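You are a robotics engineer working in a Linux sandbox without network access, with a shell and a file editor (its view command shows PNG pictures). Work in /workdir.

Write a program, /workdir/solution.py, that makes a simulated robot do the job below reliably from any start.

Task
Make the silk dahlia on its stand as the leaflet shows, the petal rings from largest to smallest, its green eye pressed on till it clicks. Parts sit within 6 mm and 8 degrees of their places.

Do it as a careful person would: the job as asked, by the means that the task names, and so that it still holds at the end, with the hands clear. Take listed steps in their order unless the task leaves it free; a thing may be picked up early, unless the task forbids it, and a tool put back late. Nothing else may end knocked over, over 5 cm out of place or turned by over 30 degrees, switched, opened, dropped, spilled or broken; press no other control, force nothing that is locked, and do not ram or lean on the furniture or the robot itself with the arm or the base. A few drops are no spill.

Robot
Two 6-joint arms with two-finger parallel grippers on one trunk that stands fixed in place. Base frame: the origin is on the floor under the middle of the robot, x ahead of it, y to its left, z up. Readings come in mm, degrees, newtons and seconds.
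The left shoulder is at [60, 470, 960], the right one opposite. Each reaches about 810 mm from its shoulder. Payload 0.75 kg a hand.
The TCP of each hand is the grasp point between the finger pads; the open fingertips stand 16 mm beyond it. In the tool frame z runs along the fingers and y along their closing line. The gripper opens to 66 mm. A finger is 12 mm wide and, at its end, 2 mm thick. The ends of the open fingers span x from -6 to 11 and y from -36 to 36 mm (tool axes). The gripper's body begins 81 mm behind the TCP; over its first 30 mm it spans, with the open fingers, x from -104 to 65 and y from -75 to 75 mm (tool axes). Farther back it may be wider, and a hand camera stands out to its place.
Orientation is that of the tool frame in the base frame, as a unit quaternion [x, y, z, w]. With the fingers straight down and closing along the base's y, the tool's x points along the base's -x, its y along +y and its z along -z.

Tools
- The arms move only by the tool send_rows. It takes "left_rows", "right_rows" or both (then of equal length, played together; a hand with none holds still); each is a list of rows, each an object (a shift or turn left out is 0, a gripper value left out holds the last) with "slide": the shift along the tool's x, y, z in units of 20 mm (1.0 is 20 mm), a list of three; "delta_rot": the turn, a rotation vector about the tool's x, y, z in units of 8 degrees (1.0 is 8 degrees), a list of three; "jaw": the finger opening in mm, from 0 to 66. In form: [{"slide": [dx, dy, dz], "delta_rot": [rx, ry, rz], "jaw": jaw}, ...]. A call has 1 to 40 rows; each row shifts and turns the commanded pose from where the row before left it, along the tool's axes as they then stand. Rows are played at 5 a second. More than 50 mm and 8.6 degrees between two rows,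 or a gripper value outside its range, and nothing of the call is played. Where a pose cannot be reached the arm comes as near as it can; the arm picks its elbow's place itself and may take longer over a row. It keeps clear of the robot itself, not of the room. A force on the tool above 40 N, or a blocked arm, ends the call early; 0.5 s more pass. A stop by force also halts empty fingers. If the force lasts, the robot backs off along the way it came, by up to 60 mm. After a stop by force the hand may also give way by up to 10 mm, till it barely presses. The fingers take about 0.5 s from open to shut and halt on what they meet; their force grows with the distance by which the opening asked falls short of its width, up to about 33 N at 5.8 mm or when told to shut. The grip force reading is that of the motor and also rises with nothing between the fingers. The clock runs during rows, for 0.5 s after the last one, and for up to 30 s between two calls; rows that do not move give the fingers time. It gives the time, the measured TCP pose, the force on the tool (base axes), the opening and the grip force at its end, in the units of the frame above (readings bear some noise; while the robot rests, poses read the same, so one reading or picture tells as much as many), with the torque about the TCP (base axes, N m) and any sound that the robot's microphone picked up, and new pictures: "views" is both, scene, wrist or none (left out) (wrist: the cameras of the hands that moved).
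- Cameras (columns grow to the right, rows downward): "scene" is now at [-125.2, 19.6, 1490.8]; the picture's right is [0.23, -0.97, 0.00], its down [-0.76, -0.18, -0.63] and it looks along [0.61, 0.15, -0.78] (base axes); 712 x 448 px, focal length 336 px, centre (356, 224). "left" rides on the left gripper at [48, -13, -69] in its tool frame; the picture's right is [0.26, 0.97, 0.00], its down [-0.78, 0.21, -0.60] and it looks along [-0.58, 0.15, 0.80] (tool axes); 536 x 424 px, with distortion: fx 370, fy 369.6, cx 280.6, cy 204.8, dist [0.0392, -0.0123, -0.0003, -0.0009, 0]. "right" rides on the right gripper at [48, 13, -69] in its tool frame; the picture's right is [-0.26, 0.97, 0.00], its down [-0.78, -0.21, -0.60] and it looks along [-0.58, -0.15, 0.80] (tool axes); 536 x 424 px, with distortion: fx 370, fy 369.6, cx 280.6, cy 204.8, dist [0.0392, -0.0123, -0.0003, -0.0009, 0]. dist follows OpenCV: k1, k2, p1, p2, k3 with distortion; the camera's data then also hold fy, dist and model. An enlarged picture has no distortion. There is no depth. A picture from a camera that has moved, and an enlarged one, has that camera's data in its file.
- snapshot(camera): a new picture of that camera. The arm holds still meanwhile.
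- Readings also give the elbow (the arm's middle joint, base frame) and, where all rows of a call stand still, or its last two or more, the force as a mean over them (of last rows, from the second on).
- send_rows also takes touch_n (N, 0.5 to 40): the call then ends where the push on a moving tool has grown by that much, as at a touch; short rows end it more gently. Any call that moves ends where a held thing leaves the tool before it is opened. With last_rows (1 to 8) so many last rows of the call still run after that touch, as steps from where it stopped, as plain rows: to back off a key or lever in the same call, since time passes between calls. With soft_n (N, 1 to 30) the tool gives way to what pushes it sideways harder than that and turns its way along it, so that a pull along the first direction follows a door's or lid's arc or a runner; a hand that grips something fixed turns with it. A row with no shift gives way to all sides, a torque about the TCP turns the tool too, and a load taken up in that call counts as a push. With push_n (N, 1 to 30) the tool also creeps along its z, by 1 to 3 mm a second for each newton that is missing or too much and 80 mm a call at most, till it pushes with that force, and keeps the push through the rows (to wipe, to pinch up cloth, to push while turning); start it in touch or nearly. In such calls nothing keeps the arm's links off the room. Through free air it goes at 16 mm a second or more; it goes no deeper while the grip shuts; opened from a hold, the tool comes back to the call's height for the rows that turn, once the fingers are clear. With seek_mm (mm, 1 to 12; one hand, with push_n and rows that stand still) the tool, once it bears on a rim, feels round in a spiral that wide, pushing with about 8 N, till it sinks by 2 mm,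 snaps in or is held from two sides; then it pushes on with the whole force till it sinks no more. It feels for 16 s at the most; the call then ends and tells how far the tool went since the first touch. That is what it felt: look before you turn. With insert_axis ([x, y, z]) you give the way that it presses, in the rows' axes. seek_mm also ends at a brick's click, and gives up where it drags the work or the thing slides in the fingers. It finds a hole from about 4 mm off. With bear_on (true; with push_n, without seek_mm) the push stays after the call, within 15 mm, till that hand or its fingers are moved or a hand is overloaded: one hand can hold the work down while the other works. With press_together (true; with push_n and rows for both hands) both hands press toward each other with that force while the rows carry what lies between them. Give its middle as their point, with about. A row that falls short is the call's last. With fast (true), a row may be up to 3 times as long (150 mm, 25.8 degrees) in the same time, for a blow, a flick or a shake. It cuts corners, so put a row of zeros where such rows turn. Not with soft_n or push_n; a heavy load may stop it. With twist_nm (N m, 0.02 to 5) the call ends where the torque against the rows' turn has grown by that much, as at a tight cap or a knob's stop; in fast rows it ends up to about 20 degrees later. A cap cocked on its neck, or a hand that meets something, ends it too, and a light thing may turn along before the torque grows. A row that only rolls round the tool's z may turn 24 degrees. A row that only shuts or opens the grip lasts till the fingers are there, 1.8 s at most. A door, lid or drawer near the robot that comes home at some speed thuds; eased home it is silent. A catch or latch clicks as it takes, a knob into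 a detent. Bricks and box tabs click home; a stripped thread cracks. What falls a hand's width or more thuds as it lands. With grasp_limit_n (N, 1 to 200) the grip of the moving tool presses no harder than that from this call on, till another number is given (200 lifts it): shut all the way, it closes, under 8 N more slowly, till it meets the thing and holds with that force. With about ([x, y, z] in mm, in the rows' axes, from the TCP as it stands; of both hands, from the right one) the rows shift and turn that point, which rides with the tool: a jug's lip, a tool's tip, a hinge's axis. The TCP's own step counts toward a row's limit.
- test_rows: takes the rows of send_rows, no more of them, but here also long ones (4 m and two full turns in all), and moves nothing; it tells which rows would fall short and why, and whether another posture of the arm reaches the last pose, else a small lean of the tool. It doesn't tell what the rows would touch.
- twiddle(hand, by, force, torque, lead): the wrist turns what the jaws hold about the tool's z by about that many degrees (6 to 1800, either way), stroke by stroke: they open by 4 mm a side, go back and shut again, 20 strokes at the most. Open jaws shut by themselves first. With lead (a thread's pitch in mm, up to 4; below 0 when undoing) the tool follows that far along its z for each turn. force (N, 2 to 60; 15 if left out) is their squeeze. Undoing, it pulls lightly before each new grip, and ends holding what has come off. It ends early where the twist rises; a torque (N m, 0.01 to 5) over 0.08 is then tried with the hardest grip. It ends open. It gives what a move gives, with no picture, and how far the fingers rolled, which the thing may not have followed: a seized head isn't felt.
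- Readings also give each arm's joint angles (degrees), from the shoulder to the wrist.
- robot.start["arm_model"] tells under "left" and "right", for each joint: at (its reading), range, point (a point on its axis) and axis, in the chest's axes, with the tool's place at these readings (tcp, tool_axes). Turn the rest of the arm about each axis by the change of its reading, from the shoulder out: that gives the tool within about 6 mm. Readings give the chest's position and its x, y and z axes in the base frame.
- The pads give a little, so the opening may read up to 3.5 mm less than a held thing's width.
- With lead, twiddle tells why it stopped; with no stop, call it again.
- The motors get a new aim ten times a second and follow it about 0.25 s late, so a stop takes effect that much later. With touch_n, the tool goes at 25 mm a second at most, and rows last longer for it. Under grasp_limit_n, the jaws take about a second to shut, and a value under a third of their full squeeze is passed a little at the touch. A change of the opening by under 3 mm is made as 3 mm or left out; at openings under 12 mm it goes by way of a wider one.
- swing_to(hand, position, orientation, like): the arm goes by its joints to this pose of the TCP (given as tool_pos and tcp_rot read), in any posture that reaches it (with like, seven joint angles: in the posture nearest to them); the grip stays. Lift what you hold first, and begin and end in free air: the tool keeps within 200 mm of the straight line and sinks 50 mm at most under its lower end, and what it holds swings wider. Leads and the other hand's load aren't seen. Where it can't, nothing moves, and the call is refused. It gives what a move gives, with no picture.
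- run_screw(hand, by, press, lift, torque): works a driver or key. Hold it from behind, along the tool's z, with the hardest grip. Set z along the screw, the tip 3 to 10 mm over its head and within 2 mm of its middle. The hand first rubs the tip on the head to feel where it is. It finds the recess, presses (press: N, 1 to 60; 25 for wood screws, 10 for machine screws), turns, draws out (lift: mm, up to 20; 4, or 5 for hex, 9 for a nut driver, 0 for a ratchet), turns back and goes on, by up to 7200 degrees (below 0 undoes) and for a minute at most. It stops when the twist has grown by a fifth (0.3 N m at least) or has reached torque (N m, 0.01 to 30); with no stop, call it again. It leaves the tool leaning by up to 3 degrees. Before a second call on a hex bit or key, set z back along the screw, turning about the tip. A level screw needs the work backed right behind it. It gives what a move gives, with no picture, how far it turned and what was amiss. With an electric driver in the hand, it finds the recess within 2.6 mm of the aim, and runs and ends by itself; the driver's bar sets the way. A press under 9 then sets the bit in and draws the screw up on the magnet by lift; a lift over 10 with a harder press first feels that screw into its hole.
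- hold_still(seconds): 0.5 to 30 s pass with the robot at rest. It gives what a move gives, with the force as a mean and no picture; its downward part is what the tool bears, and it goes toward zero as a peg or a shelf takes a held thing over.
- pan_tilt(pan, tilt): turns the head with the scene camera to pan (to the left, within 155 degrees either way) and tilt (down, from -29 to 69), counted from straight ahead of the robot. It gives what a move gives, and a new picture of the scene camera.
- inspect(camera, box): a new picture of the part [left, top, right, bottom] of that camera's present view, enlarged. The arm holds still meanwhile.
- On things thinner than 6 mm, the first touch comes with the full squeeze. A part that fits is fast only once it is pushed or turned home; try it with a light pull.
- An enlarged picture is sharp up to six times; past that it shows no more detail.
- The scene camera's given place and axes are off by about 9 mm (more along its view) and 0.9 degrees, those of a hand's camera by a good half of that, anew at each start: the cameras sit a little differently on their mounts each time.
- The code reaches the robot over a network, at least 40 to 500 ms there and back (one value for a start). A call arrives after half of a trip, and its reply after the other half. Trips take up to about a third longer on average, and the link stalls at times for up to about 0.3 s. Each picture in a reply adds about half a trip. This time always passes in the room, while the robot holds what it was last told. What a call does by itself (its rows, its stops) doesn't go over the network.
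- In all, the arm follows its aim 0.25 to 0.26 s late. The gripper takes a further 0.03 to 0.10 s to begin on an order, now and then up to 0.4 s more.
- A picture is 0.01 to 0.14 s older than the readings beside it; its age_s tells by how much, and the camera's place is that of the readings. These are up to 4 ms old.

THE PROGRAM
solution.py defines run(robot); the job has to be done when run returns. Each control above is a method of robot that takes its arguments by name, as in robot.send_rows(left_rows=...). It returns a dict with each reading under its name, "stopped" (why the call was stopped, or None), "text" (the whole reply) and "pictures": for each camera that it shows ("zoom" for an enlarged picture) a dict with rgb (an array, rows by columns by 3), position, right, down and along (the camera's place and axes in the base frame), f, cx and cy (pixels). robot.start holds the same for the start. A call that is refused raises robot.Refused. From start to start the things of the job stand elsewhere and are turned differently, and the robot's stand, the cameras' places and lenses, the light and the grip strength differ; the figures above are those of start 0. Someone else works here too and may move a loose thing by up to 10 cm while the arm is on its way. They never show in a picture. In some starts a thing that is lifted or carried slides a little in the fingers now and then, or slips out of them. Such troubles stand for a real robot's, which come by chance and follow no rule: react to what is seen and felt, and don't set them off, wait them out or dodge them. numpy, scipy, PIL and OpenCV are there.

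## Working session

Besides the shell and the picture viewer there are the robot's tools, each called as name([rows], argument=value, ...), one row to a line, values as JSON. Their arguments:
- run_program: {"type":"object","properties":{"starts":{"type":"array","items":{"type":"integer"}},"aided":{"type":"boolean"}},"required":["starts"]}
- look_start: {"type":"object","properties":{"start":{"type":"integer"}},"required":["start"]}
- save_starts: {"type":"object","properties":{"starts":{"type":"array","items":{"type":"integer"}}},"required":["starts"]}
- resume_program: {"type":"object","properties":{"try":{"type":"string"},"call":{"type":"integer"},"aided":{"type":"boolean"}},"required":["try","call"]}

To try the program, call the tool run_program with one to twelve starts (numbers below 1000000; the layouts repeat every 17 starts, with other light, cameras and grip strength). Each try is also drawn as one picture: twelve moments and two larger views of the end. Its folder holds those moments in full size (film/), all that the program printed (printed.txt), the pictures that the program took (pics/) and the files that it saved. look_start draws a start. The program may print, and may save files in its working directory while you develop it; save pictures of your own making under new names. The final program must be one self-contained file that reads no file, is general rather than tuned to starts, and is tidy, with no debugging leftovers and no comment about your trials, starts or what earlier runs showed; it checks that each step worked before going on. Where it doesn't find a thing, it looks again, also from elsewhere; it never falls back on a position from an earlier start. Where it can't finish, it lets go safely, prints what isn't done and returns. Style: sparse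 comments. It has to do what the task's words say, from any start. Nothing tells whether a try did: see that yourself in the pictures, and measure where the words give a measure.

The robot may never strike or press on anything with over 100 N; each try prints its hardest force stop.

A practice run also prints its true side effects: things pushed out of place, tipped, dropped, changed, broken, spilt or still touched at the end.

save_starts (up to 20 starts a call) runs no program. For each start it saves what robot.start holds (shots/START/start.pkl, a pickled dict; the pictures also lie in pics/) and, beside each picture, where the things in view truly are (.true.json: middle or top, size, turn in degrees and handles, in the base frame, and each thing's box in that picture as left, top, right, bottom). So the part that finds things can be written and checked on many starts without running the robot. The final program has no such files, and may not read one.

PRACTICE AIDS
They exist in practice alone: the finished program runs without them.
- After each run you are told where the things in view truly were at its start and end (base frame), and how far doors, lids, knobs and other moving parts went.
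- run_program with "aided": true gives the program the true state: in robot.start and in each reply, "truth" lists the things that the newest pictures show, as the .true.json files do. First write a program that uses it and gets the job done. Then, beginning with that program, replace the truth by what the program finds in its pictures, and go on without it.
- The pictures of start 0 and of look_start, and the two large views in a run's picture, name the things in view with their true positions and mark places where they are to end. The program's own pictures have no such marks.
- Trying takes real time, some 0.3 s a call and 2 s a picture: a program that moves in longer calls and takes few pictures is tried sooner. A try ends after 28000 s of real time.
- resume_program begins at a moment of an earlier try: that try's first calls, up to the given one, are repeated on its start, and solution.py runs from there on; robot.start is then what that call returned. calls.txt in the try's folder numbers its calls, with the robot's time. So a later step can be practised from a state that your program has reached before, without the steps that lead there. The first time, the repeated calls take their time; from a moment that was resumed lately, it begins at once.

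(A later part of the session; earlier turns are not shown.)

```bash
cd /workdir; cat src/a_motion.py src/b_plan.py
```

```text
import copy
import itertools

import cv2
import numpy as np
from scipy import ndimage
from scipy.optimize import least_squares, linear_sum_assignment
from scipy.spatial.transform import Rotation

UP = np.array([0.0, 0.0, 1.0])
HANDS = ("left", "right")


class Trouble(Exception):
    """A step did not work."""


def unit(v):
    v = np.asarray(v, float)
    return v / np.linalg.norm(v, axis=-1, keepdims=True)


def norm(v):
    return np.linalg.norm(v, axis=-1)


def turn(vector):
    return Rotation.from_rotvec(vector, degrees=True).as_matrix()


def turn_of(matrix):
    return Rotation.from_matrix(matrix).as_rotvec(degrees=True)


def angle(a, b):
    return np.degrees(np.arccos(np.clip(np.sum(unit(a) * unit(b), -1), -1, 1)))


def turn_onto(a, b):
    axis = np.cross(a, b)
    return turn(unit(axis) * angle(a, b)) if norm(axis) > 1e-9 else np.eye(3)


def heading(degrees):
    a = np.radians(degrees)
    return np.stack([np.cos(a), np.sin(a), np.zeros_like(a)], -1)


def across(v, axis):
    return v - np.sum(v * axis, -1, keepdims=True) * axis


def cross_axes(axis):
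    u = unit(np.cross(axis, [0, 1, 0] if abs(axis[1]) < 0.9 else [1, 0, 0]))
    return u, np.cross(axis, u)


def leaning(axis, toward, lean):
    """Tool axes with the fingers leaning off -axis and the hand camera on top."""
    toward = unit(across(toward, axis))
    c, s = np.cos(np.radians(lean)), np.sin(np.radians(lean))
    x, z = toward * c + axis * s, toward * s - axis * c
    return np.stack([x, np.cross(z, x), z], -1)


def leanings(axis, leans):
    """Tool axes for these leans toward all sides, and the lean of each."""
    return np.array([leaning(axis, toward, lean) for lean in leans for toward in circle(0, axis, 1, 72)]), np.repeat(leans, 72)


def lean_of(axis):
    """The lean of the fingers against an axis that is given in the tool's frame."""
    return np.degrees(np.arctan2(axis[0], -axis[2]))


class Arm:
    """Kinematics, and moves that allow for the sag and friction of the joints."""

    LOW = np.array([-170, -100, 16, -168, -100, -170.0])
    HIGH = np.array([170, 67, 170, 168, 120, 170.0])

    def __init__(self, robot, hand):
        self.robot, self.hand = robot, hand
        model = robot.start["arm_model"][hand]
        points = np.array(model["point"]) + robot.start["chest position"]
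        tcp = np.array(model["tcp"]) + robot.start["chest position"]
        self.shoulder = points[1]
        self.links = norm(np.diff([points[1], points[3], points[5], tcp], axis=0))
        self.crook = np.degrees(np.arctan2(60, 300))
        self.signs = np.array([-1, 1, 1, -1, 1, -1] if hand == "left" else [1] * 6)
        self.side = 1 if hand == "left" else -1
        self.zero, self.aim, self.bias, self.offset = np.zeros(6), np.zeros(6), np.zeros(3), np.zeros(3)
        self.read(robot.start)
        self.fix, self.way, self.heard_click = np.zeros((6, 2)), np.zeros(6), False
        self.aim = self.q + self.slack(self.q)[0]
        self.doubt = np.tile(np.diag([0.3, 0.15]) ** 2, (6, 1, 1))

    def read(self, reply):
        name = self.hand + "_"
        self.reply = reply
        self.width = reply[name + "gripper_width"]
        self.force = np.array(reply[name + "contact_force"], float)
        self.motors = np.array(reply[name + "joint angles"])[[0, 1, 3, 4, 5, 6]] * self.signs
        self.told = np.array(reply[name + "tool_pos"], float), Rotation.from_quat(reply[name + "tcp_rot"]).as_matrix()
        self.locate(self.told[0] + self.bias, self.told[1])

    def locate(self, p, R):
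        """The true pose from one that the motors give."""
        self.motors = self.ik(p + self.offset, R, self.motors)
        self.correct(self.zero)

    def correct(self, zero, shift=0.0):
        """Set the joints' offsets, and shift the whole arm."""
        self.aim, self.zero = self.aim + zero - self.zero, zero
        self.shoulder, self.offset = self.shoulder + shift, self.offset + shift
        self.q = self.motors + self.zero
        self.p, self.R = self.fk(self.q)

    def chain(self, q):
        """Elbow, wrist, TCP and tool axes."""
        q = np.asarray(q, float)
        out = heading(q[..., 0])
        upper, fore = np.radians(q[..., 1:2] + self.crook), np.radians(q[..., 1:2] + q[..., 2:3])
        elbow = self.shoulder + self.links[0] * (out * np.sin(upper) + UP * np.cos(upper))
        wrist = elbow + self.links[1] * (out * np.sin(fore) + UP * np.cos(fore))
        R = self.forearm(q[..., 0], q[..., 1] + q[..., 2])
        R = R @ Rotation.from_euler("ZYZ", q[..., 3:], degrees=True).as_matrix()
        return elbow, wrist, wrist + self.links[2] * R[..., 2], R

    @staticmethod
    def forearm(waist, slope):
        return Rotation.from_euler("ZY", np.stack([waist, slope], -1), degrees=True).as_matrix()

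    def fk(self, q):
        return self.chain(q)[2:]

    def ik(self, p, R, near=None):
        """Joint angles, elbow up; out of reach the elbow comes out straight."""
        a, b, c = self.links
        w = p - c * R[..., 2] - self.shoulder
        far = np.minimum(norm(w), a + b - 1e-6)
        waist = np.degrees(np.arctan2(w[..., 1], w[..., 0]))
        slope = np.degrees(np.arctan2(norm(w[..., :2]), w[..., 2]))
        upper = slope - np.degrees(np.arccos(np.clip((a * a + far * far - b * b) / (2 * a * far), -1, 1)))
        fore = slope + np.degrees(np.arccos(np.clip((b * b + far * far - a * a) / (2 * b * far), -1, 1)))
        M = np.swapaxes(self.forearm(waist, fore), -1, -2) @ R
        wrist = np.degrees([np.arctan2(M[..., 1, 2], M[..., 0, 2]), np.arccos(np.clip(M[..., 2, 2], -1, 1)),
                            np.arctan2(M[..., 2, 1], -M[..., 2, 0])])
        q = np.stack([waist, upper - self.crook, fore - upper + self.crook, *wrist], -1)
        if near is None:
            return q
        both = np.array([q, q * [1, 1, 1, 1, -1, 1] + [0, 0, 0, 180, 0, 180]])
        both = near + (both - near + 180) % 360 - 180
        return both[np.argmin(norm(both - near))]

    def margin(self, q):
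        return np.minimum(q - self.zero - self.LOW, self.HIGH - q + self.zero).min(-1)

    def slack(self, q):
        """Sag and half the friction band of each joint, in degrees of command."""
        load = norm((self.chain(q)[1] - self.shoulder)[:2]) / 420
        sag = np.array([0, -load, -0.5 * np.sin(np.radians(q[1] + q[2])), 0, -0.05, 0])
        band = np.array([0.12, 0.35 + 0.38 * load, 0.43, 0.2, 0.2, 0.22])
        return sag + self.fix[:, 0], np.maximum(band + self.fix[:, 1], 0.03)

    def rows(self, start, goal):
        """The fewest rows from one aim to another, and the aim after each."""
        count = int(np.abs(goal - start).max() / 12)
        while True:
            count += 1
            aims = np.linspace(start, goal, count + 1)
            p, R = self.fk(aims - self.zero)
            slides = np.einsum("nji,nj->ni", R[:-1], np.diff(p, axis=0))
            turns = turn_of(np.swapaxes(R[:-1], 1, 2) @ R[1:])
            if norm(slides).max() < 46 and norm(turns).max() < 8.3:
                return [({"slide": (slide / 20).tolist(), "delta_rot": (spin / 8).tolist()}, aim)
                        for slide, spin, aim in zip(slides, turns, aims[1:])]

    def send(self, aims, jaw=None, rest=1, **options):
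        aims = [self.aim, *aims]
        steps = [step for pair in zip(aims, aims[1:]) for step in self.rows(*pair)] + [({}, aims[-1]) for _ in range(rest)]
        if jaw is not None:
            steps[0][0]["jaw"] = float(np.clip(jaw, 0, 66))
        for first in range(0, len(steps), 40):
            rows, aims = zip(*steps[first:first + 40])
            self.read(self.robot.send_rows(**{self.hand + "_rows": list(rows)}, **options))
            self.aim = aims[-1]
            self.heard_click |= any(word in str(self.reply.get("heard")) for word in ("snap", "click"))
            if self.reply["stopped"] or "out of reach" in self.reply["text"]:
                self.aim, self.way = self.q, np.zeros(6)
                self.doubt[:, 0, 0] += 1
                raise Trouble(self.reply["stopped"] or "the arm fell short of a pose")

    def follow(self, path, jaw=None, **options):
        """Go through joint angles; each joint's command leads by its friction."""
        start, path = self.q, np.array(path)
        ways = np.diff(np.vstack([start, path]), axis=0)
        ways = np.clip(ways * len(path) / [0.03, 0.03, 0.04, 0.1, 0.1, 0.1], -1, 1)
        aims = []
        for q, way in zip([start, *path], [ways[0], *ways]):
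            sag, band = self.slack(q)
            aims.append(q + sag + band * way)
        self.way = ways[-1]
        self.send(aims, jaw, **options)
        self.learn(path[-1] - self.q, ways[-1], norm(path[-1] - start))

    def learn(self, short, way, travel):
        """Update each joint's sag and friction; a stretched arm tells little about them."""
        bend = np.sin(np.radians(np.clip(1.5 * (self.q[2] - self.crook), 3, 90)))
        noise = np.array([0.1, 0.1 / bend, 0.18 / bend, 0.4, 0.3 / bend, 0.4]) ** 2
        for j in range(6):
            self.doubt[j] += np.diag([0.03 ** 2 + min(0.008 * travel, 0.3) ** 2, 0.01 ** 2])
            if abs(way[j]) == 1:
                h = np.array([1, way[j]])
                gain = self.doubt[j] @ h / (h @ self.doubt[j] @ h + noise[j])
                self.fix[j] += gain * np.clip(short[j], -2, 2)
                self.doubt[j] -= np.outer(gain, h @ self.doubt[j])

    def line(self, p, R, step):
        spin = turn_of(R @ self.R.T)
        count = int(max(norm(p - self.p) / step, norm(spin) / 6)) + 1
        path = [self.q]
        for s in np.arange(1, count + 1) / count:
            path.append(self.ik(self.p + (p - self.p) * s, turn(spin * s) @ self.R, path[-1]))
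        return np.array(path[1:])

    def move(self, p, R=None, step=20, **options):
        path = self.line(np.asarray(p, float), self.R if R is None else R, step)
        if self.margin(path).min() < min(self.margin(self.q), 0) - 3.5:
            raise Trouble("a pose is out of reach")
        self.follow(path, **options)

    def rise(self, height):
        """Go straight up, and inward as far as the arm's length calls for."""
        goals = self.p + UP * height - heading(self.q[0]) * np.linspace(0, 2 * height, 15)[:, None]
        self.move(goals[np.argmax(np.minimum(self.ik(goals, self.R)[:, 2], 21))], step=10)

    def creep(self, goal, point, way=-UP, within=0.4):
        """A short step of a point of the tool: onward with the arm, sideways with the wrist, whose friction is least."""
        miss = goal - self.at(point)
        p, R = self.fk(self.q + 0.01 * np.eye(6)[3:5])
        step = np.linalg.solve(np.vstack([(p + R @ point - self.at(point)) / 0.01, way]).T, miss)
        if norm(across(miss, way)) < within:
            step = np.array([0, 0, miss @ way])
        p, R = self.fk(self.aim)
        aim = self.ik(p + way * max(step[2], 0), R, self.aim)
        aim[3:5] += 0.8 * step[:2]
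        turning = np.where(np.abs(aim - self.aim) > 0.06, np.sign(aim - self.aim), self.way)
        aim[3:5] += 0.125 * (turning - self.way)[3:5] * step[:2].any()
        self.way = turning
        self.send(np.linspace(self.aim, aim, int(norm(miss) / 4) + 2)[1:])

    def lower(self, goal, point, heights, way=-UP, within=0.4):
        """Creep through these heights over the goal; False if something blocks the way."""
        for height in heights:
            self.creep(goal - way * height, point, way, within)
            if self.force[2] > 6.5:
                return False
        return True

    def hover(self, goal, point, height, within, way=-UP):
        for _ in range(8):
            if self.aside(goal, point, way) > within:
                self.creep(goal - way * height, point, way)

    def reach_for(self, goal, point, clear, way):
        """Line up at a clear height and creep to the goal; gives by how much the point stays short."""
        self.lower(goal, point, [clear + 4, clear + 1], way)
        self.hover(goal, point, clear, 0.9, way)
        free = self.lower(goal, point, np.linspace(clear, 0, int(clear / 3.5) + 2)[1:], way, 0.7)
        for _ in range(4):
            if free and ((goal - self.at(point)) @ way > 0.7 or self.aside(goal, point, way) > 1.2):
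                free = self.lower(goal, point, [0], way, 0.7)
        return (goal - self.at(point)) @ way

    def sink(self, goal, point, depth):
        """Go down past the goal in small steps; False if the load lands there."""
        for _ in range(9):
            height = (self.at(point) - goal)[2]
            if height < -depth or not self.lower(goal, point, [height - 2.5], within=0.9 if height > 1 else 5):
                break
        return (self.at(point) - goal)[2] < -depth

    def unload(self):
        """Take the push off the tool, so that it doesn't jump when it comes free."""
        if self.force[2] > 4:
            self.follow([self.q])

    def aside(self, goal, point, way=-UP):
        return norm(across(goal - self.at(point), way))

    def at(self, point):
        return self.p + self.R @ point

    def arc(self, start, goal):
        (p0, R0), (p1, R1) = self.fk(start), self.fk(goal)
        count = int(max(norm(p1 - p0) / 35, np.abs(goal - start).max() / 7)) + 1
        return np.linspace(start, goal, count + 1)[1:]

    def swing(self, q):
        p, R = self.fk(q - self.zero)
        self.read(self.robot.swing_to(hand=self.hand, position=p.tolist(),
                                      orientation=Rotation.from_matrix(R).as_quat().tolist(),
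                                      like=np.insert(q * self.signs, 2, 0).tolist()))
        self.aim = np.array(q, float)

    def grip(self, jaw, **options):
        self.send([], jaw, rest=2, **options)


TABLE = 740.0
BOARD, STAND_TOP = TABLE + 8, TABLE + 40
AREA = (200, 1000), (-650, 660)
PARK = np.array([0, -35, 115, 0, 90, 0.0])
# The hand as balls in tool axes: x, y, z, radius.
HAND_BALLS = np.array(
    [(0, s * y, z, r) for s in (-1, 1) for y, z, r in ((20, -25, 19), (24, -52, 28), (28, -90, 28), (58, -90, 26))]
    + [(52, 0, -76, 27), (-84, 12, -112, 26), (-84, -12, -112, 26), (-50, 0, -115, 24), (0, 0, -92, 30),
       (0, 0, -130, 38), (0, 0, -165, 38), (0, 0, -200, 42)], float)
OPEN_FINGERS = np.array([(0, 0, 8, 8), *((0, s * y, z, r) for s in (-1, 1) for y, z, r in ((32, 8, 9), (38, -15, 14)))], float)
NOTHING = np.zeros((0, 4))


def gap_to(points, posts):
    """Distance from points to upright posts (x, y, radius, top); below zero inside."""
    gap = np.full(points.shape[:-1], np.inf)
    for x, y, radius, top in posts:
        aside, above = norm(points[..., :2] - [x, y]) - radius, points[..., 2] - top
        gap = np.minimum(gap, np.hypot(np.maximum(aside, 0), np.maximum(above, 0)) + np.minimum(np.maximum(aside, above), 0))
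    return gap


def body(arm, q, load):
    """Centres and radii of the balls that make up the forearm, the hand and its load."""
    elbow, wrist, tcp, R = arm.chain(np.atleast_2d(q))
    balls = np.vstack([HAND_BALLS, load])
    hand = tcp[:, None] + np.einsum("nij,kj->nki", R, balls[:, :3])
    links = wrist[:, None] + (elbow - wrist)[:, None] * np.linspace(0.15, 1, 6)[:, None]
    return np.concatenate([hand, links], 1), np.r_[balls[:, 3], [38] * 6]


def shadow(hand):
    """An arm as posts for the other one to keep off."""
    points, radii = body(hand, hand.q, hand.load_balls())
    return [(x, y, radius + 10, z + radius + 10) for (x, y, z), radius in zip(points[0], radii)]


def clearance(arm, q, posts, load):
    """Least gap between the arm with its load and the table, the wall, the robot's platform or the posts."""
    points, radii = body(arm, q, load)
    x, y, z = np.moveaxis(points, -1, 0)
    platform = np.hypot(np.maximum(x - 180, 0), np.maximum(z - 836, 0))
    gap = np.min([z - BOARD, y - AREA[1][0], platform, gap_to(points, [*posts, (*arm.shoulder[:2], 75, 1000)])], 0)
    return (gap - radii).min(1)


def rate_poses(arm, p, R, posts, load):
    """Joint angles and a cost for each pose; the cost is infinite where it can't be used."""
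    q = arm.ik(p, R)
    gap, margin = clearance(arm, q, posts, load), arm.margin(q)
    cost = (np.maximum(25 - gap, 0) / 8) ** 2 + (np.maximum(14 - margin, 0) / 5) ** 2
    cost += (np.maximum(32 - q[:, 4], 0) / 7) ** 2 + (q[:, 3] / 70) ** 2
    return q, np.where((gap > 3) & (margin > 0) & (q[:, 4] > 12), cost, np.inf)


def route(arm, goal, posts, load):
    """A path of joint angles to the goal that keeps off the posts, by lifting the hand or else by tucking the arm in."""
    def lifted(q, height):
        p, R = arm.fk(q)
        path = [q]
        for z in np.arange(p[2] + 30, height + 30, 30):
            for pull in (0, 15, 30, 60):
                spot = np.r_[p[:2], min(z, height)] - heading(q[0]) * pull
                step = arm.ik(spot, R, path[-1])
                if arm.margin(step) > 0:
                    p = spot
                    path.append(step)
                    break
        return path

    ends = arm.fk(np.array([arm.q, goal]))[0]
    tight = clearance(arm, [arm.q, goal], posts, load)
    best = None
    for tuck, height in itertools.product((0, 0.3, 0.7), (0, 830, 880, 930, 970, 1000, 1030, 1060, 1100, 1150)):
        rise, fall = lifted(arm.q, height), lifted(goal, height)[::-1]
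        turns = [q + tuck * (PARK - q) * [0, 1, 1, 0, 0, 0] for q in (rise[-1], fall[0]) if tuck]
        corners = [rise[-1], *turns, fall[0]]
        path = np.array([*rise[1:], *(q for pair in zip(corners, corners[1:]) for q in arm.arc(*pair)), *fall[1:]])
        dense = np.linspace(np.vstack([arm.q, path[:-1]]), path, 4)[1:].reshape(-1, 6)
        tcp = arm.fk(dense)[0]
        away = norm(tcp[:, None, :2] - ends[:, :2])
        spare = clearance(arm, dense, posts, load) - np.minimum((tight + 0.5 * away).min(1) - 4, 25)
        spare = min(spare.min(), (tcp[:, 2] - np.minimum((ends[:, 2] + away).min(1) - 5, 825)).min())
        if best is None or spare > best[0] + 1:
            best = spare, path
        if spare >= 0:
            break
    return best[1]
```

```bash
cd /workdir; cat src/c_view.py src/d_find.py
```

```text
class Camera:
    """A pinhole camera."""

    def __init__(self, eye, axes, f, middle, size):
        self.eye, self.axes, self.f = np.array(eye, float), np.array(axes, float), f
        self.middle, self.size = np.array(middle), np.array(size)

    def depth(self, points):
        return (points - self.eye) @ self.axes[2]

    def scale(self, point):
        """Pixels a millimetre."""
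        return self.f / self.depth(point)

    def project(self, points):
        local = (np.asarray(points) - self.eye) @ self.axes.T
        return self.middle + self.f * local[..., :2] / local[..., 2:]

    def ray(self, pixels):
        local = (np.asarray(pixels) - self.middle) / self.f
        return local @ self.axes[:2] + self.axes[2]

    def on_plane(self, pixels, point, normal=UP):
        ray = self.ray(pixels)
        return self.eye + ray * ((point - self.eye) @ normal / (ray @ normal))[..., None]

    def shows(self, pixels):
        return ((pixels > 1) & (pixels < self.size - 1)).all(-1)

    def box(self, points, border=0.0):
        """The box round these points, for an enlarged picture."""
        points = np.atleast_2d(points)
        pixels, border = self.project(points), border * self.scale(points.mean(0))
        low, high = pixels.min(0) - border, pixels.max(0) + border
        half = np.clip(((high - low) / self.size).max(), 1 / 6, 1) * self.size / 2
        middle = np.clip((low + high) / 2, half, self.size - half)
        return np.r_[middle - half, middle + half].tolist()


class View(Camera):
    """A picture with its camera."""

    def __init__(self, pic):
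        rgb = pic["rgb"]
        super().__init__(pic["position"], [pic["right"], pic["down"], pic["along"]], pic["f"],
                         [pic["cx"], pic["cy"]], rgb.shape[1::-1])
        self.rgb = cv2.GaussianBlur(rgb.astype(np.float32), (0, 0), 0.8)

    def colours(self, pixels):
        grid = (pixels - 0.5).astype(np.float32).reshape(len(pixels), -1, 2)
        found = cv2.remap(self.rgb, grid, None, cv2.INTER_LINEAR, borderMode=cv2.BORDER_REPLICATE)
        return found.reshape(pixels.shape[:-1] + (3,))

    def edges(self, pixels, normals, reach):
        """Offset and strength of the sharpest colour step along each normal."""
        steps = np.arange(-reach - 1, reach + 1.01, 0.5)
        strip = self.colours(pixels[:, None] + normals[:, None] * steps[:, None])
        slope = norm(strip[:, 4:] - strip[:, :-4]) / 2
        peak = np.clip(slope.argmax(1), 1, slope.shape[1] - 2)
        a, b, c = (slope[np.arange(len(peak)), peak + k] for k in (-1, 0, 1))
        offset = steps[peak + 2] + 0.25 * np.clip((a - c) / np.minimum(a - 2 * b + c, -1e-6), -2, 2)
        return offset, b * ((b >= a) & (b >= c) & self.shows(pixels))


def circle(centre, axis, radius, count=48):
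    u, v = cross_axes(axis)
    a = np.arange(count)[:, None] * 2 * np.pi / count
    return centre + radius * (u * np.cos(a) + v * np.sin(a))


def line_outline(view, lines):
    a, b = view.project(lines[:, 0]), view.project(lines[:, 1])
    return (a + b) / 2, unit(b - a)[:, ::-1] * [1, -1]


def circle_lines(centre, axis, radius, count=48):
    points = circle(centre, axis, radius, count)
    return np.stack([points, np.roll(points, -1, 0)], 1)


def hull_lines(view, corners, closed, step):
    """A convex shape's outline in short pieces, without the edges between corners from `closed` on."""
    pixels = view.project(corners)
    hull = cv2.convexHull(pixels.astype(np.float32), returnPoints=False).ravel()
    lines = []
    for a, b in zip(hull, np.roll(hull, -1)):
        if min(a, b) < closed:
            count = int(norm(pixels[a] - pixels[b]) / view.scale(corners[a]) / step) + 1
            points = np.linspace(corners[a], corners[b], count + 1)
            lines += zip(points[:-1], points[1:])
    return np.array(lines)


def turned_lines(view, top, axis, profile, step, open_end=False):
    """The outline of a convex turned shape, given as (radius, depth below its top)."""
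    corners = np.vstack([circle(top - axis * depth, axis, radius) for radius, depth in profile])
    return hull_lines(view, corners, len(corners) - 48 * open_end, step)


def fit_shape(views, shape, top, axis, reaches, doubt=(10, 5)):
    """Shift and tilt shape(view, top, axis) onto the edges; also gives the share of it that lies on one.

    The doubt about the given pose is in mm and degrees."""
    first = top, axis
    for reach in reaches:
        marks = []
        for view in views:
            lines = shape(view, top, axis)
            pixels, normals = line_outline(view, lines)
            offset, strength = view.edges(pixels, normals, reach)
            good = strength > 1.0
            marks.append((view, lines.mean(1)[good] - top, (pixels + normals * offset[:, None])[good], normals[good], len(good)))
        sides = np.array(cross_axes(axis))

        def misses(x):
            R = turn(x[3:] @ sides)
            return np.concatenate([np.sum((view.project(top + x[:3] + points @ R.T) - pixels) * normals, 1)
                                   for view, points, pixels, normals, _ in marks])

        def errors(x):
            miss = misses(x) / max(0.6, reach / 6)
            return np.r_[np.sign(miss) * np.sqrt(np.log1p(miss ** 2)), (top + x[:3] - first[0]) / doubt[0],
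                         np.degrees(turn(x[3:] @ sides) @ axis - first[1]) / doubt[1]]

        x = least_squares(errors, np.zeros(5), max_nfev=15, xtol=1e-4, ftol=1e-4).x
        share = np.sum(np.abs(misses(x)) < 1.3) / sum(mark[4] for mark in marks)
        top, axis = top + x[:3], turn(x[3:] @ sides) @ axis
    return top, axis, share


RAYS = 192
STEM_LENGTH, KNOB, TIP_HEIGHT = 178.0, 122.0, 143.5  # the knob counts down from the tip, the tip up from the stand
STEM_TIP = ((1, 0), (2.46, 3.5), (2.46, 8))
PROFILES = {"yellow": ((10.9, -4.9), (14.9, -2.8), (14.9, -1.6), (8.7, 8.8)),
            "green": ((1, 0), (2.5, 3.5), (6.4, KNOB), (6.4, KNOB + 11), (2.5, STEM_LENGTH))}
EYE_PROFILE = ((3, 0.3), (6.2, 1.4), (8, 3.7), (8, 13.4), (7.4, 14))


def edge_field(view, scale):
    """Edge directions as doubled angles, with strong edges counting no more than clear ones."""
    small = cv2.resize(view.rgb, None, fx=scale, fy=scale, interpolation=cv2.INTER_AREA)
    small = cv2.GaussianBlur(np.log(small + 25), (0, 0), 0.6)
    gx, gy = (cv2.Sobel(small, cv2.CV_32F, *d) / 8 for d in ((1, 0), (0, 1)))
    field = np.dstack([(gx * gx - gy * gy).sum(2), (2 * gx * gy).sum(2)])
    return field / (norm(field)[..., None] + 0.03 ** 2)


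def candidates(view, guess, axes, shape, detail, spread, sizes=(0.92, 1, 1.08), count=5):
    """Places and axes near the guess at which a shape fits the edges best; detail is in mm."""
    scale = min(1.0, 1 / view.scale(guess) / detail)
    field = edge_field(view, scale)
    middle = view.project(guess)
    best, which, tried = np.full(field.shape[:2], -9, np.float32), np.zeros(field.shape[:2], int), []
    for axis in axes:
        pixels, normals = line_outline(view, shape(view, guess, axis))
        doubled = np.stack([normals[:, 0] ** 2 - normals[:, 1] ** 2, 2 * normals[:, 0] * normals[:, 1]], 1)
        for size in sizes:
            cells = np.round((pixels - middle)[:, ::-1] * scale * size).astype(int)
            half = np.abs(cells).max()
            kernel = np.zeros((2 * half + 1, 2 * half + 1, 2), np.float32)
            np.add.at(kernel, tuple(cells.T + half), doubled / len(cells))
            score = sum(cv2.filter2D(field[..., k], -1, kernel[..., k], borderType=cv2.BORDER_CONSTANT) for k in (0, 1))
            which[score > best] = len(tried)
            best = np.maximum(best, score)
            tried.append((axis, size))
    rows, columns = np.nonzero((best == ndimage.maximum_filter(best, 7)) & (best > 0.12))
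    pixels = (np.stack([columns, rows], 1) + 0.5) / scale
    near = np.nonzero(norm(pixels - middle) < spread * view.scale(guess))[0]
    found = []
    for i in near[np.argsort(-best[rows[near], columns[near]])][:count]:
        axis, size = tried[which[rows[i], columns[i]]]
        found.append((view.eye + view.ray(pixels[i]) * view.depth(guess) / size, axis))
    return found


def axes_round(axis, most):
    """Directions that cover a cone about the axis."""
    u, v = cross_axes(axis)
    found = [axis]
    for tilt in np.arange(14, most + 1, 14):
        for a in np.linspace(0, 2 * np.pi, int(tilt / 2.4), endpoint=False):
            found.append(turn((u * np.cos(a) + v * np.sin(a)) * tilt) @ axis)
    return found


def circle_poses(view, pixels, radius):
    """The two (centre, axis) of a circle of this radius that is seen through these pixels."""
    ahead = unit(view.ray(pixels.mean(0)))
    frame = np.array([*cross_axes(ahead), ahead])
    local = view.ray(pixels) @ frame.T
    x, y = (local[:, :2] / local[:, 2:]).T
    a, b, c, d, e = np.linalg.lstsq(np.stack([x * x, 2 * x * y, y * y, 2 * x, 2 * y], 1), np.ones(len(x)), rcond=None)[0]
    (low, mid, high), vectors = np.linalg.eigh([[a, b, d], [b, c, e], [d, e, -1]])
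    if not low < 0 < mid:
        return []
    along, aside = vectors[:, 0] * np.sign(vectors[2, 0]) @ frame, vectors[:, 2] @ frame
    s, c = np.sqrt((high - mid) / (high - low)), np.sqrt((mid - low) / (high - low))
    return [(view.eye + radius * (k * low * s * aside + high * c * along) / np.sqrt(-low * high), -k * s * aside - c * along)
            for k in (-1, 1)]


def first_edges(view, centre, axis, start, end):
    """Going from one radius of a plain face to another, the radius at which its colour first changes, all round."""
    radii = np.linspace(start, end, int(abs(end - start) * view.scale(centre) * 2) + 8)
    strip = view.colours(view.project(centre + circle(0, axis, 1, RAYS)[:, None] * radii[:, None]))
    slope = norm(np.gradient(ndimage.gaussian_filter(strip, (1.5, 1.5, 0), mode=("wrap", "nearest", "nearest")), axis=1))
    most, grain = slope.max(1, keepdims=True), np.median(slope[:, :len(radii) // 4])
    ridge = (slope == ndimage.maximum_filter1d(slope, 9, 1)) & (slope > np.clip(3 * grain + 0.12, 0.03 * most, 0.7 * most))
    peak = ridge[:, 1:-1].argmax(1) + 1
    a, b, c = (slope[np.arange(RAYS), peak + k] for k in (-1, 0, 1))
    found = start + (peak + 0.5 * (a - c) / np.minimum(a - 2 * b + c, -1e-9)) * (radii[1] - start)
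    return np.where(ridge[:, 1:-1].any(1), found, 0)


def rounded(radii, width):
    """The radii of the ellipse that most of these lie on."""
    a = np.arange(RAYS) * 2 * np.pi / RAYS
    waves = np.stack([np.ones(RAYS), np.cos(a), np.sin(a), np.cos(2 * a), np.sin(2 * a)], 1)
    spacings = np.array([[0, 2, 4, 6, 8], [0, 1.25, 2.5, 3.75, 5], [0, 1, 2, 5, 6.5], [0, 1.5, 3.3, 4.8, 7.3]]) * RAYS / 10
    picks = (np.arange(RAYS)[:, None, None] + spacings.astype(int)).reshape(-1, 5) % RAYS
    fits = np.linalg.solve(waves[picks], radii[picks][..., None])[..., 0] @ waves.T
    fit = fits[np.argmax(np.sum((radii > 0) / (1 + ((fits - radii) / width) ** 2), 1))]
    for _ in range(4):
        weight = 1 / (1 + ((fit - radii) / width) ** 2)
        fit = waves @ np.linalg.lstsq(waves * weight[:, None], radii * weight, rcond=None)[0]
    return fit


def fit_bore(view, centre, axis, bore, face):
    """Both poses of a bore's rim in a flat, plain face, and a mark up to 1."""
    for _ in range(3):
        pixel = 1 / view.scale(centre)
        found = first_edges(view, centre, axis, bore + 1.9, bore - 1.3)
        radii = rounded(found, 0.7 * pixel)
        rim = view.project(centre + circle(0, axis, 1, RAYS) * radii[:, None])
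        poses = circle_poses(view, rim, bore) if np.abs(radii - bore).max() < 2.2 else []
        if not poses:
            return [(centre, axis)] * 2, 0.0
        poses.sort(key=lambda pose: -pose[1] @ axis)
        centre, axis = poses[0]
    outer = first_edges(view, centre, axis, (bore + face) / 2, face + 1.2)
    return poses, np.mean(np.abs(found - radii) < pixel) * min(1, 0.4 + np.mean(np.abs(outer - face) < 0.3 + pixel))


def find_bore(view, guess, axis, bore, face, spread, tilt):
    def shape(view, top, axis):
        return np.vstack([circle_lines(top, axis, radius, 96) for radius in (bore, face)])

    best = [(guess, axis)] * 2, 0.0
    found = candidates(view, guess, axes_round(axis, tilt), shape, bore / 5, spread)
    for centre, start in [*found, (guess, axis), *((centre, axis) for centre, _ in found)]:
        poses, mark = fit_bore(view, centre, start, bore, face)
        if mark > best[1] and 0.8 < view.depth(poses[0][0]) / view.depth(guess) < 1.25:
            best = sorted(poses, key=lambda pose: -pose[1] @ axis), mark
        if best[1] > 0.85:
            break
    return best


def find_shape(view, guess, axes, shape, detail, spread, fits=None, tilt=3, count=8):
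    """The best fit of a shape near the guess, as (top, axis, share); `fits` can turn a fit down."""
    best = guess, axes[0], 0.0
    for top, axis in candidates(view, guess, axes, shape, detail, spread, (0.96, 1, 1.04), count):
        reach = max(4, int(1.5 * detail * view.scale(guess)))
        found = fit_shape([view], shape, top, axis, (reach, max(2, reach // 2), 2), (0.02 * view.depth(guess), tilt))
        if found[2] > best[2] and (fits is None or fits(view, *found[:2])):
            best = found
        if best[2] > 0.85:
            break
    return best


def tip_lines(view, top, axis):
    return np.vstack([circle_lines(top, axis, 1, 48), turned_lines(view, top, axis, STEM_TIP, 0.35, True)])


def hole_lines(view, top, axis):
    return np.vstack([circle_lines(top, axis, 4.5), circle_lines(top - 2 * axis, axis, 3.0, 32)])


def rim_lines(view, top, axis):
    return circle_lines(top, axis, 50, 96)


def eye_lines(view, middle, axis):
    return turned_lines(view, middle + 7 * axis, axis, EYE_PROFILE, 1)


def find_eye(view, middle, axes, spread, tilt):
    """Fit the eye's outline to the patch of its own hue."""
    hue, saturation, _ = cv2.split(cv2.cvtColor(view.rgb / 255, cv2.COLOR_RGB2HSV))
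    rows, columns = np.indices(hue.shape)
    near = norm(np.dstack([columns, rows]) - view.project(middle)) < (spread + 4) * view.scale(middle)
    lime = near & (np.abs(hue - 74) < 17) & (saturation > 0.4)
    if not lime.any():
        return middle, axes[0], 0.0
    patch = copy.copy(view)
    likeness = np.clip(1.6 - np.abs(hue - np.median(hue[lime])) / 11, 0, 1) * np.clip((saturation - 0.15) / 0.2, 0, 1)
    patch.rgb = np.dstack([120 * cv2.GaussianBlur(likeness, (0, 0), 1)] * 3)
    best = middle, axes[0], 0.0
    for axis in axes:
        found = find_shape(patch, middle, [axis], eye_lines, 0.8, spread, tilt=tilt, count=2)
        if found[2] > best[2] + 0.03:
            best = found
    return best


def is_green(view, top, axis):
    red, green, blue = np.median(view.colours(view.project(circle(top, axis, 0.6, 16))), 0)
    return green > 0.97 * red and 0.36 * green < blue < 0.9 * green


FEATURES = {"stem's tip": (tip_lines, 0.14, 0.66, is_green),
            "stand's hole": (hole_lines, 0.6, 0.42, None)}


def greenness(colours):
    red, green, blue = np.moveaxis(colours, -1, 0)
    return (green - np.maximum(red, blue)) / (red + green + blue + 10)


def find_rod(view, guess):
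    """How far the stem lies to the side of the guess, and that side's direction."""
    side, offsets = unit(np.cross(UP, guess - view.eye)), np.arange(-30, 30, 0.1)
    green = greenness(view.colours(view.project(guess + side * offsets[:, None] + UP * np.arange(-10, 11)[:, None, None])).mean(0))
    labels, count = ndimage.label(green > 0.6 * np.percentile(green, 30) + 0.4 * green.max())
    runs = [offsets[labels == label] for label in range(1, count + 1)]
    middles = [run.mean() for run in runs if 3.5 < np.ptp(run) < 15]
    if not middles or green.max() < 0.03:
        raise Trouble("the stem's foot is not to be seen")
    return min(middles, key=abs), side


def find_leaves(view, top, axis):
    """The direction of a collar's leaves."""
    ways = circle(0, axis, 1, 72)
    green = greenness(view.colours(view.project(top - axis * 14 + ways[:, None] * np.arange(22, 50, 3)[:, None]))) > 0.02
    return ways[np.argmax(ndimage.gaussian_filter1d(green.mean(1).reshape(2, -1).sum(0), 3, mode="wrap"))]


def petal_span(view, top, axis):
    """The width of a pink ring, about nine tenths of its size."""
    radii = np.arange(15, 85)
    pixels = view.project(top + circle(0, axis, 1, 96)[:, None] * radii[:, None])
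    red, green, blue = np.moveaxis(view.colours(pixels), -1, 0)
    pink = (red + blue - 2 * green) / (red + green + blue + 10)
    ends = np.argmax(pink < 0.6 * np.percentile(pink[:, 5], 25), 1)
    seen = view.shows(pixels[np.arange(96), ends]) & (ends > 0)
    return 2 * np.median(radii[ends[seen]]) if seen.any() else 2 * radii[-1]


def outline_planes(view, colour, guess):
    """Planes through the camera that touch the patch of this colour nearest the guess, as outward normal and offset."""
    hue, saturation, _ = cv2.split(cv2.cvtColor(view.rgb / 255, cv2.COLOR_RGB2HSV))
    low, high, least = {"yellow": (28, 58, 0.74), "green": (56, 150, 0.25)}[colour]
    mask = ndimage.binary_opening((hue > low) & (hue < high) & (saturation > least))
    labels = ndimage.label(ndimage.binary_dilation(mask, iterations=4))[0] * mask
    rows, columns = np.nonzero(mask & (np.bincount(labels.ravel())[labels] > 100 * view.scale(guess) ** 2))
    if not len(rows):
        return np.zeros((0, 4))
    pixels = np.stack([columns, rows], 1).astype(np.float32) + 0.5
    nearest = np.argmin(norm(pixels - view.project(guess)))
    hull = cv2.convexHull(pixels[labels[rows, columns] == labels[rows[nearest], columns[nearest]]])[:, 0]
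    normals = unit(np.cross(view.ray(np.roll(hull, -1, 0)), view.ray(hull)))
    return np.c_[normals, normals @ view.eye][view.shows(hull) & np.roll(view.shows(hull), -1)]


def fit_outline(planes, profile, guess):
    """The top and axis of a turned shape that touches the planes, and how far off them it is."""
    def misses(x):
        along = planes[:, :3] @ unit(x[3:])
        reach = np.max([radius * np.sqrt(1 - along ** 2) - depth * along for radius, depth in profile], 0)
        return np.r_[planes[:, :3] @ x[:3] + reach - planes[:, 3], norm(x[3:]) - 1, (x[:3] - guess) / 300]

    fits = [least_squares(misses, np.r_[guess + axis * profile[-1][1] / 2, axis], loss="soft_l1", f_scale=0.5)
            for axis in (UP, -UP, *circle(0, UP, 1, 6))]
    best = min(fits, key=lambda fit: fit.cost)
    return best.x[:3], unit(best.x[3:]), np.median(np.abs(best.fun))


def likely_axis(seen, sight, before, noise, square):
    """A tilt hardly shows from straight ahead: weigh what is seen against what was known. Pads hold a cylinder square."""
    lean, side = np.radians(np.meshgrid(lean_of(before) + np.arange(-60, 60.1, 0.5), np.arange(-40, 40.1, 0.5)))
    axes = np.stack([np.sin(lean) * np.cos(side), np.sin(side), -np.cos(lean) * np.cos(side)], -1).reshape(-1, 3)
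    flat = across(np.vstack([seen, axes]), sight)
    squash = (flat[:, :, None] * flat[:, None]).reshape(-1, 9) / 2
    cost = (norm(squash[1:] - squash[0]) / noise) ** 2 + 3 * np.log1p((angle(axes, before) / 2.5) ** 2)
    return axes[np.argmin(cost + 4 * square * np.log1p((axes[:, 1] / 0.025) ** 2))]


def crossing(rays):
    """The point nearest to rays given as (start, direction), and its greatest distance from one."""
    blocks = [np.eye(3) - np.outer(unit(way), unit(way)) for _, way in rays]
    point = np.linalg.solve(sum(blocks), sum(block @ start for block, (start, _) in zip(blocks, rays)))
    return point, max(norm(block @ (point - start)) for block, (start, _) in zip(blocks, rays))
```

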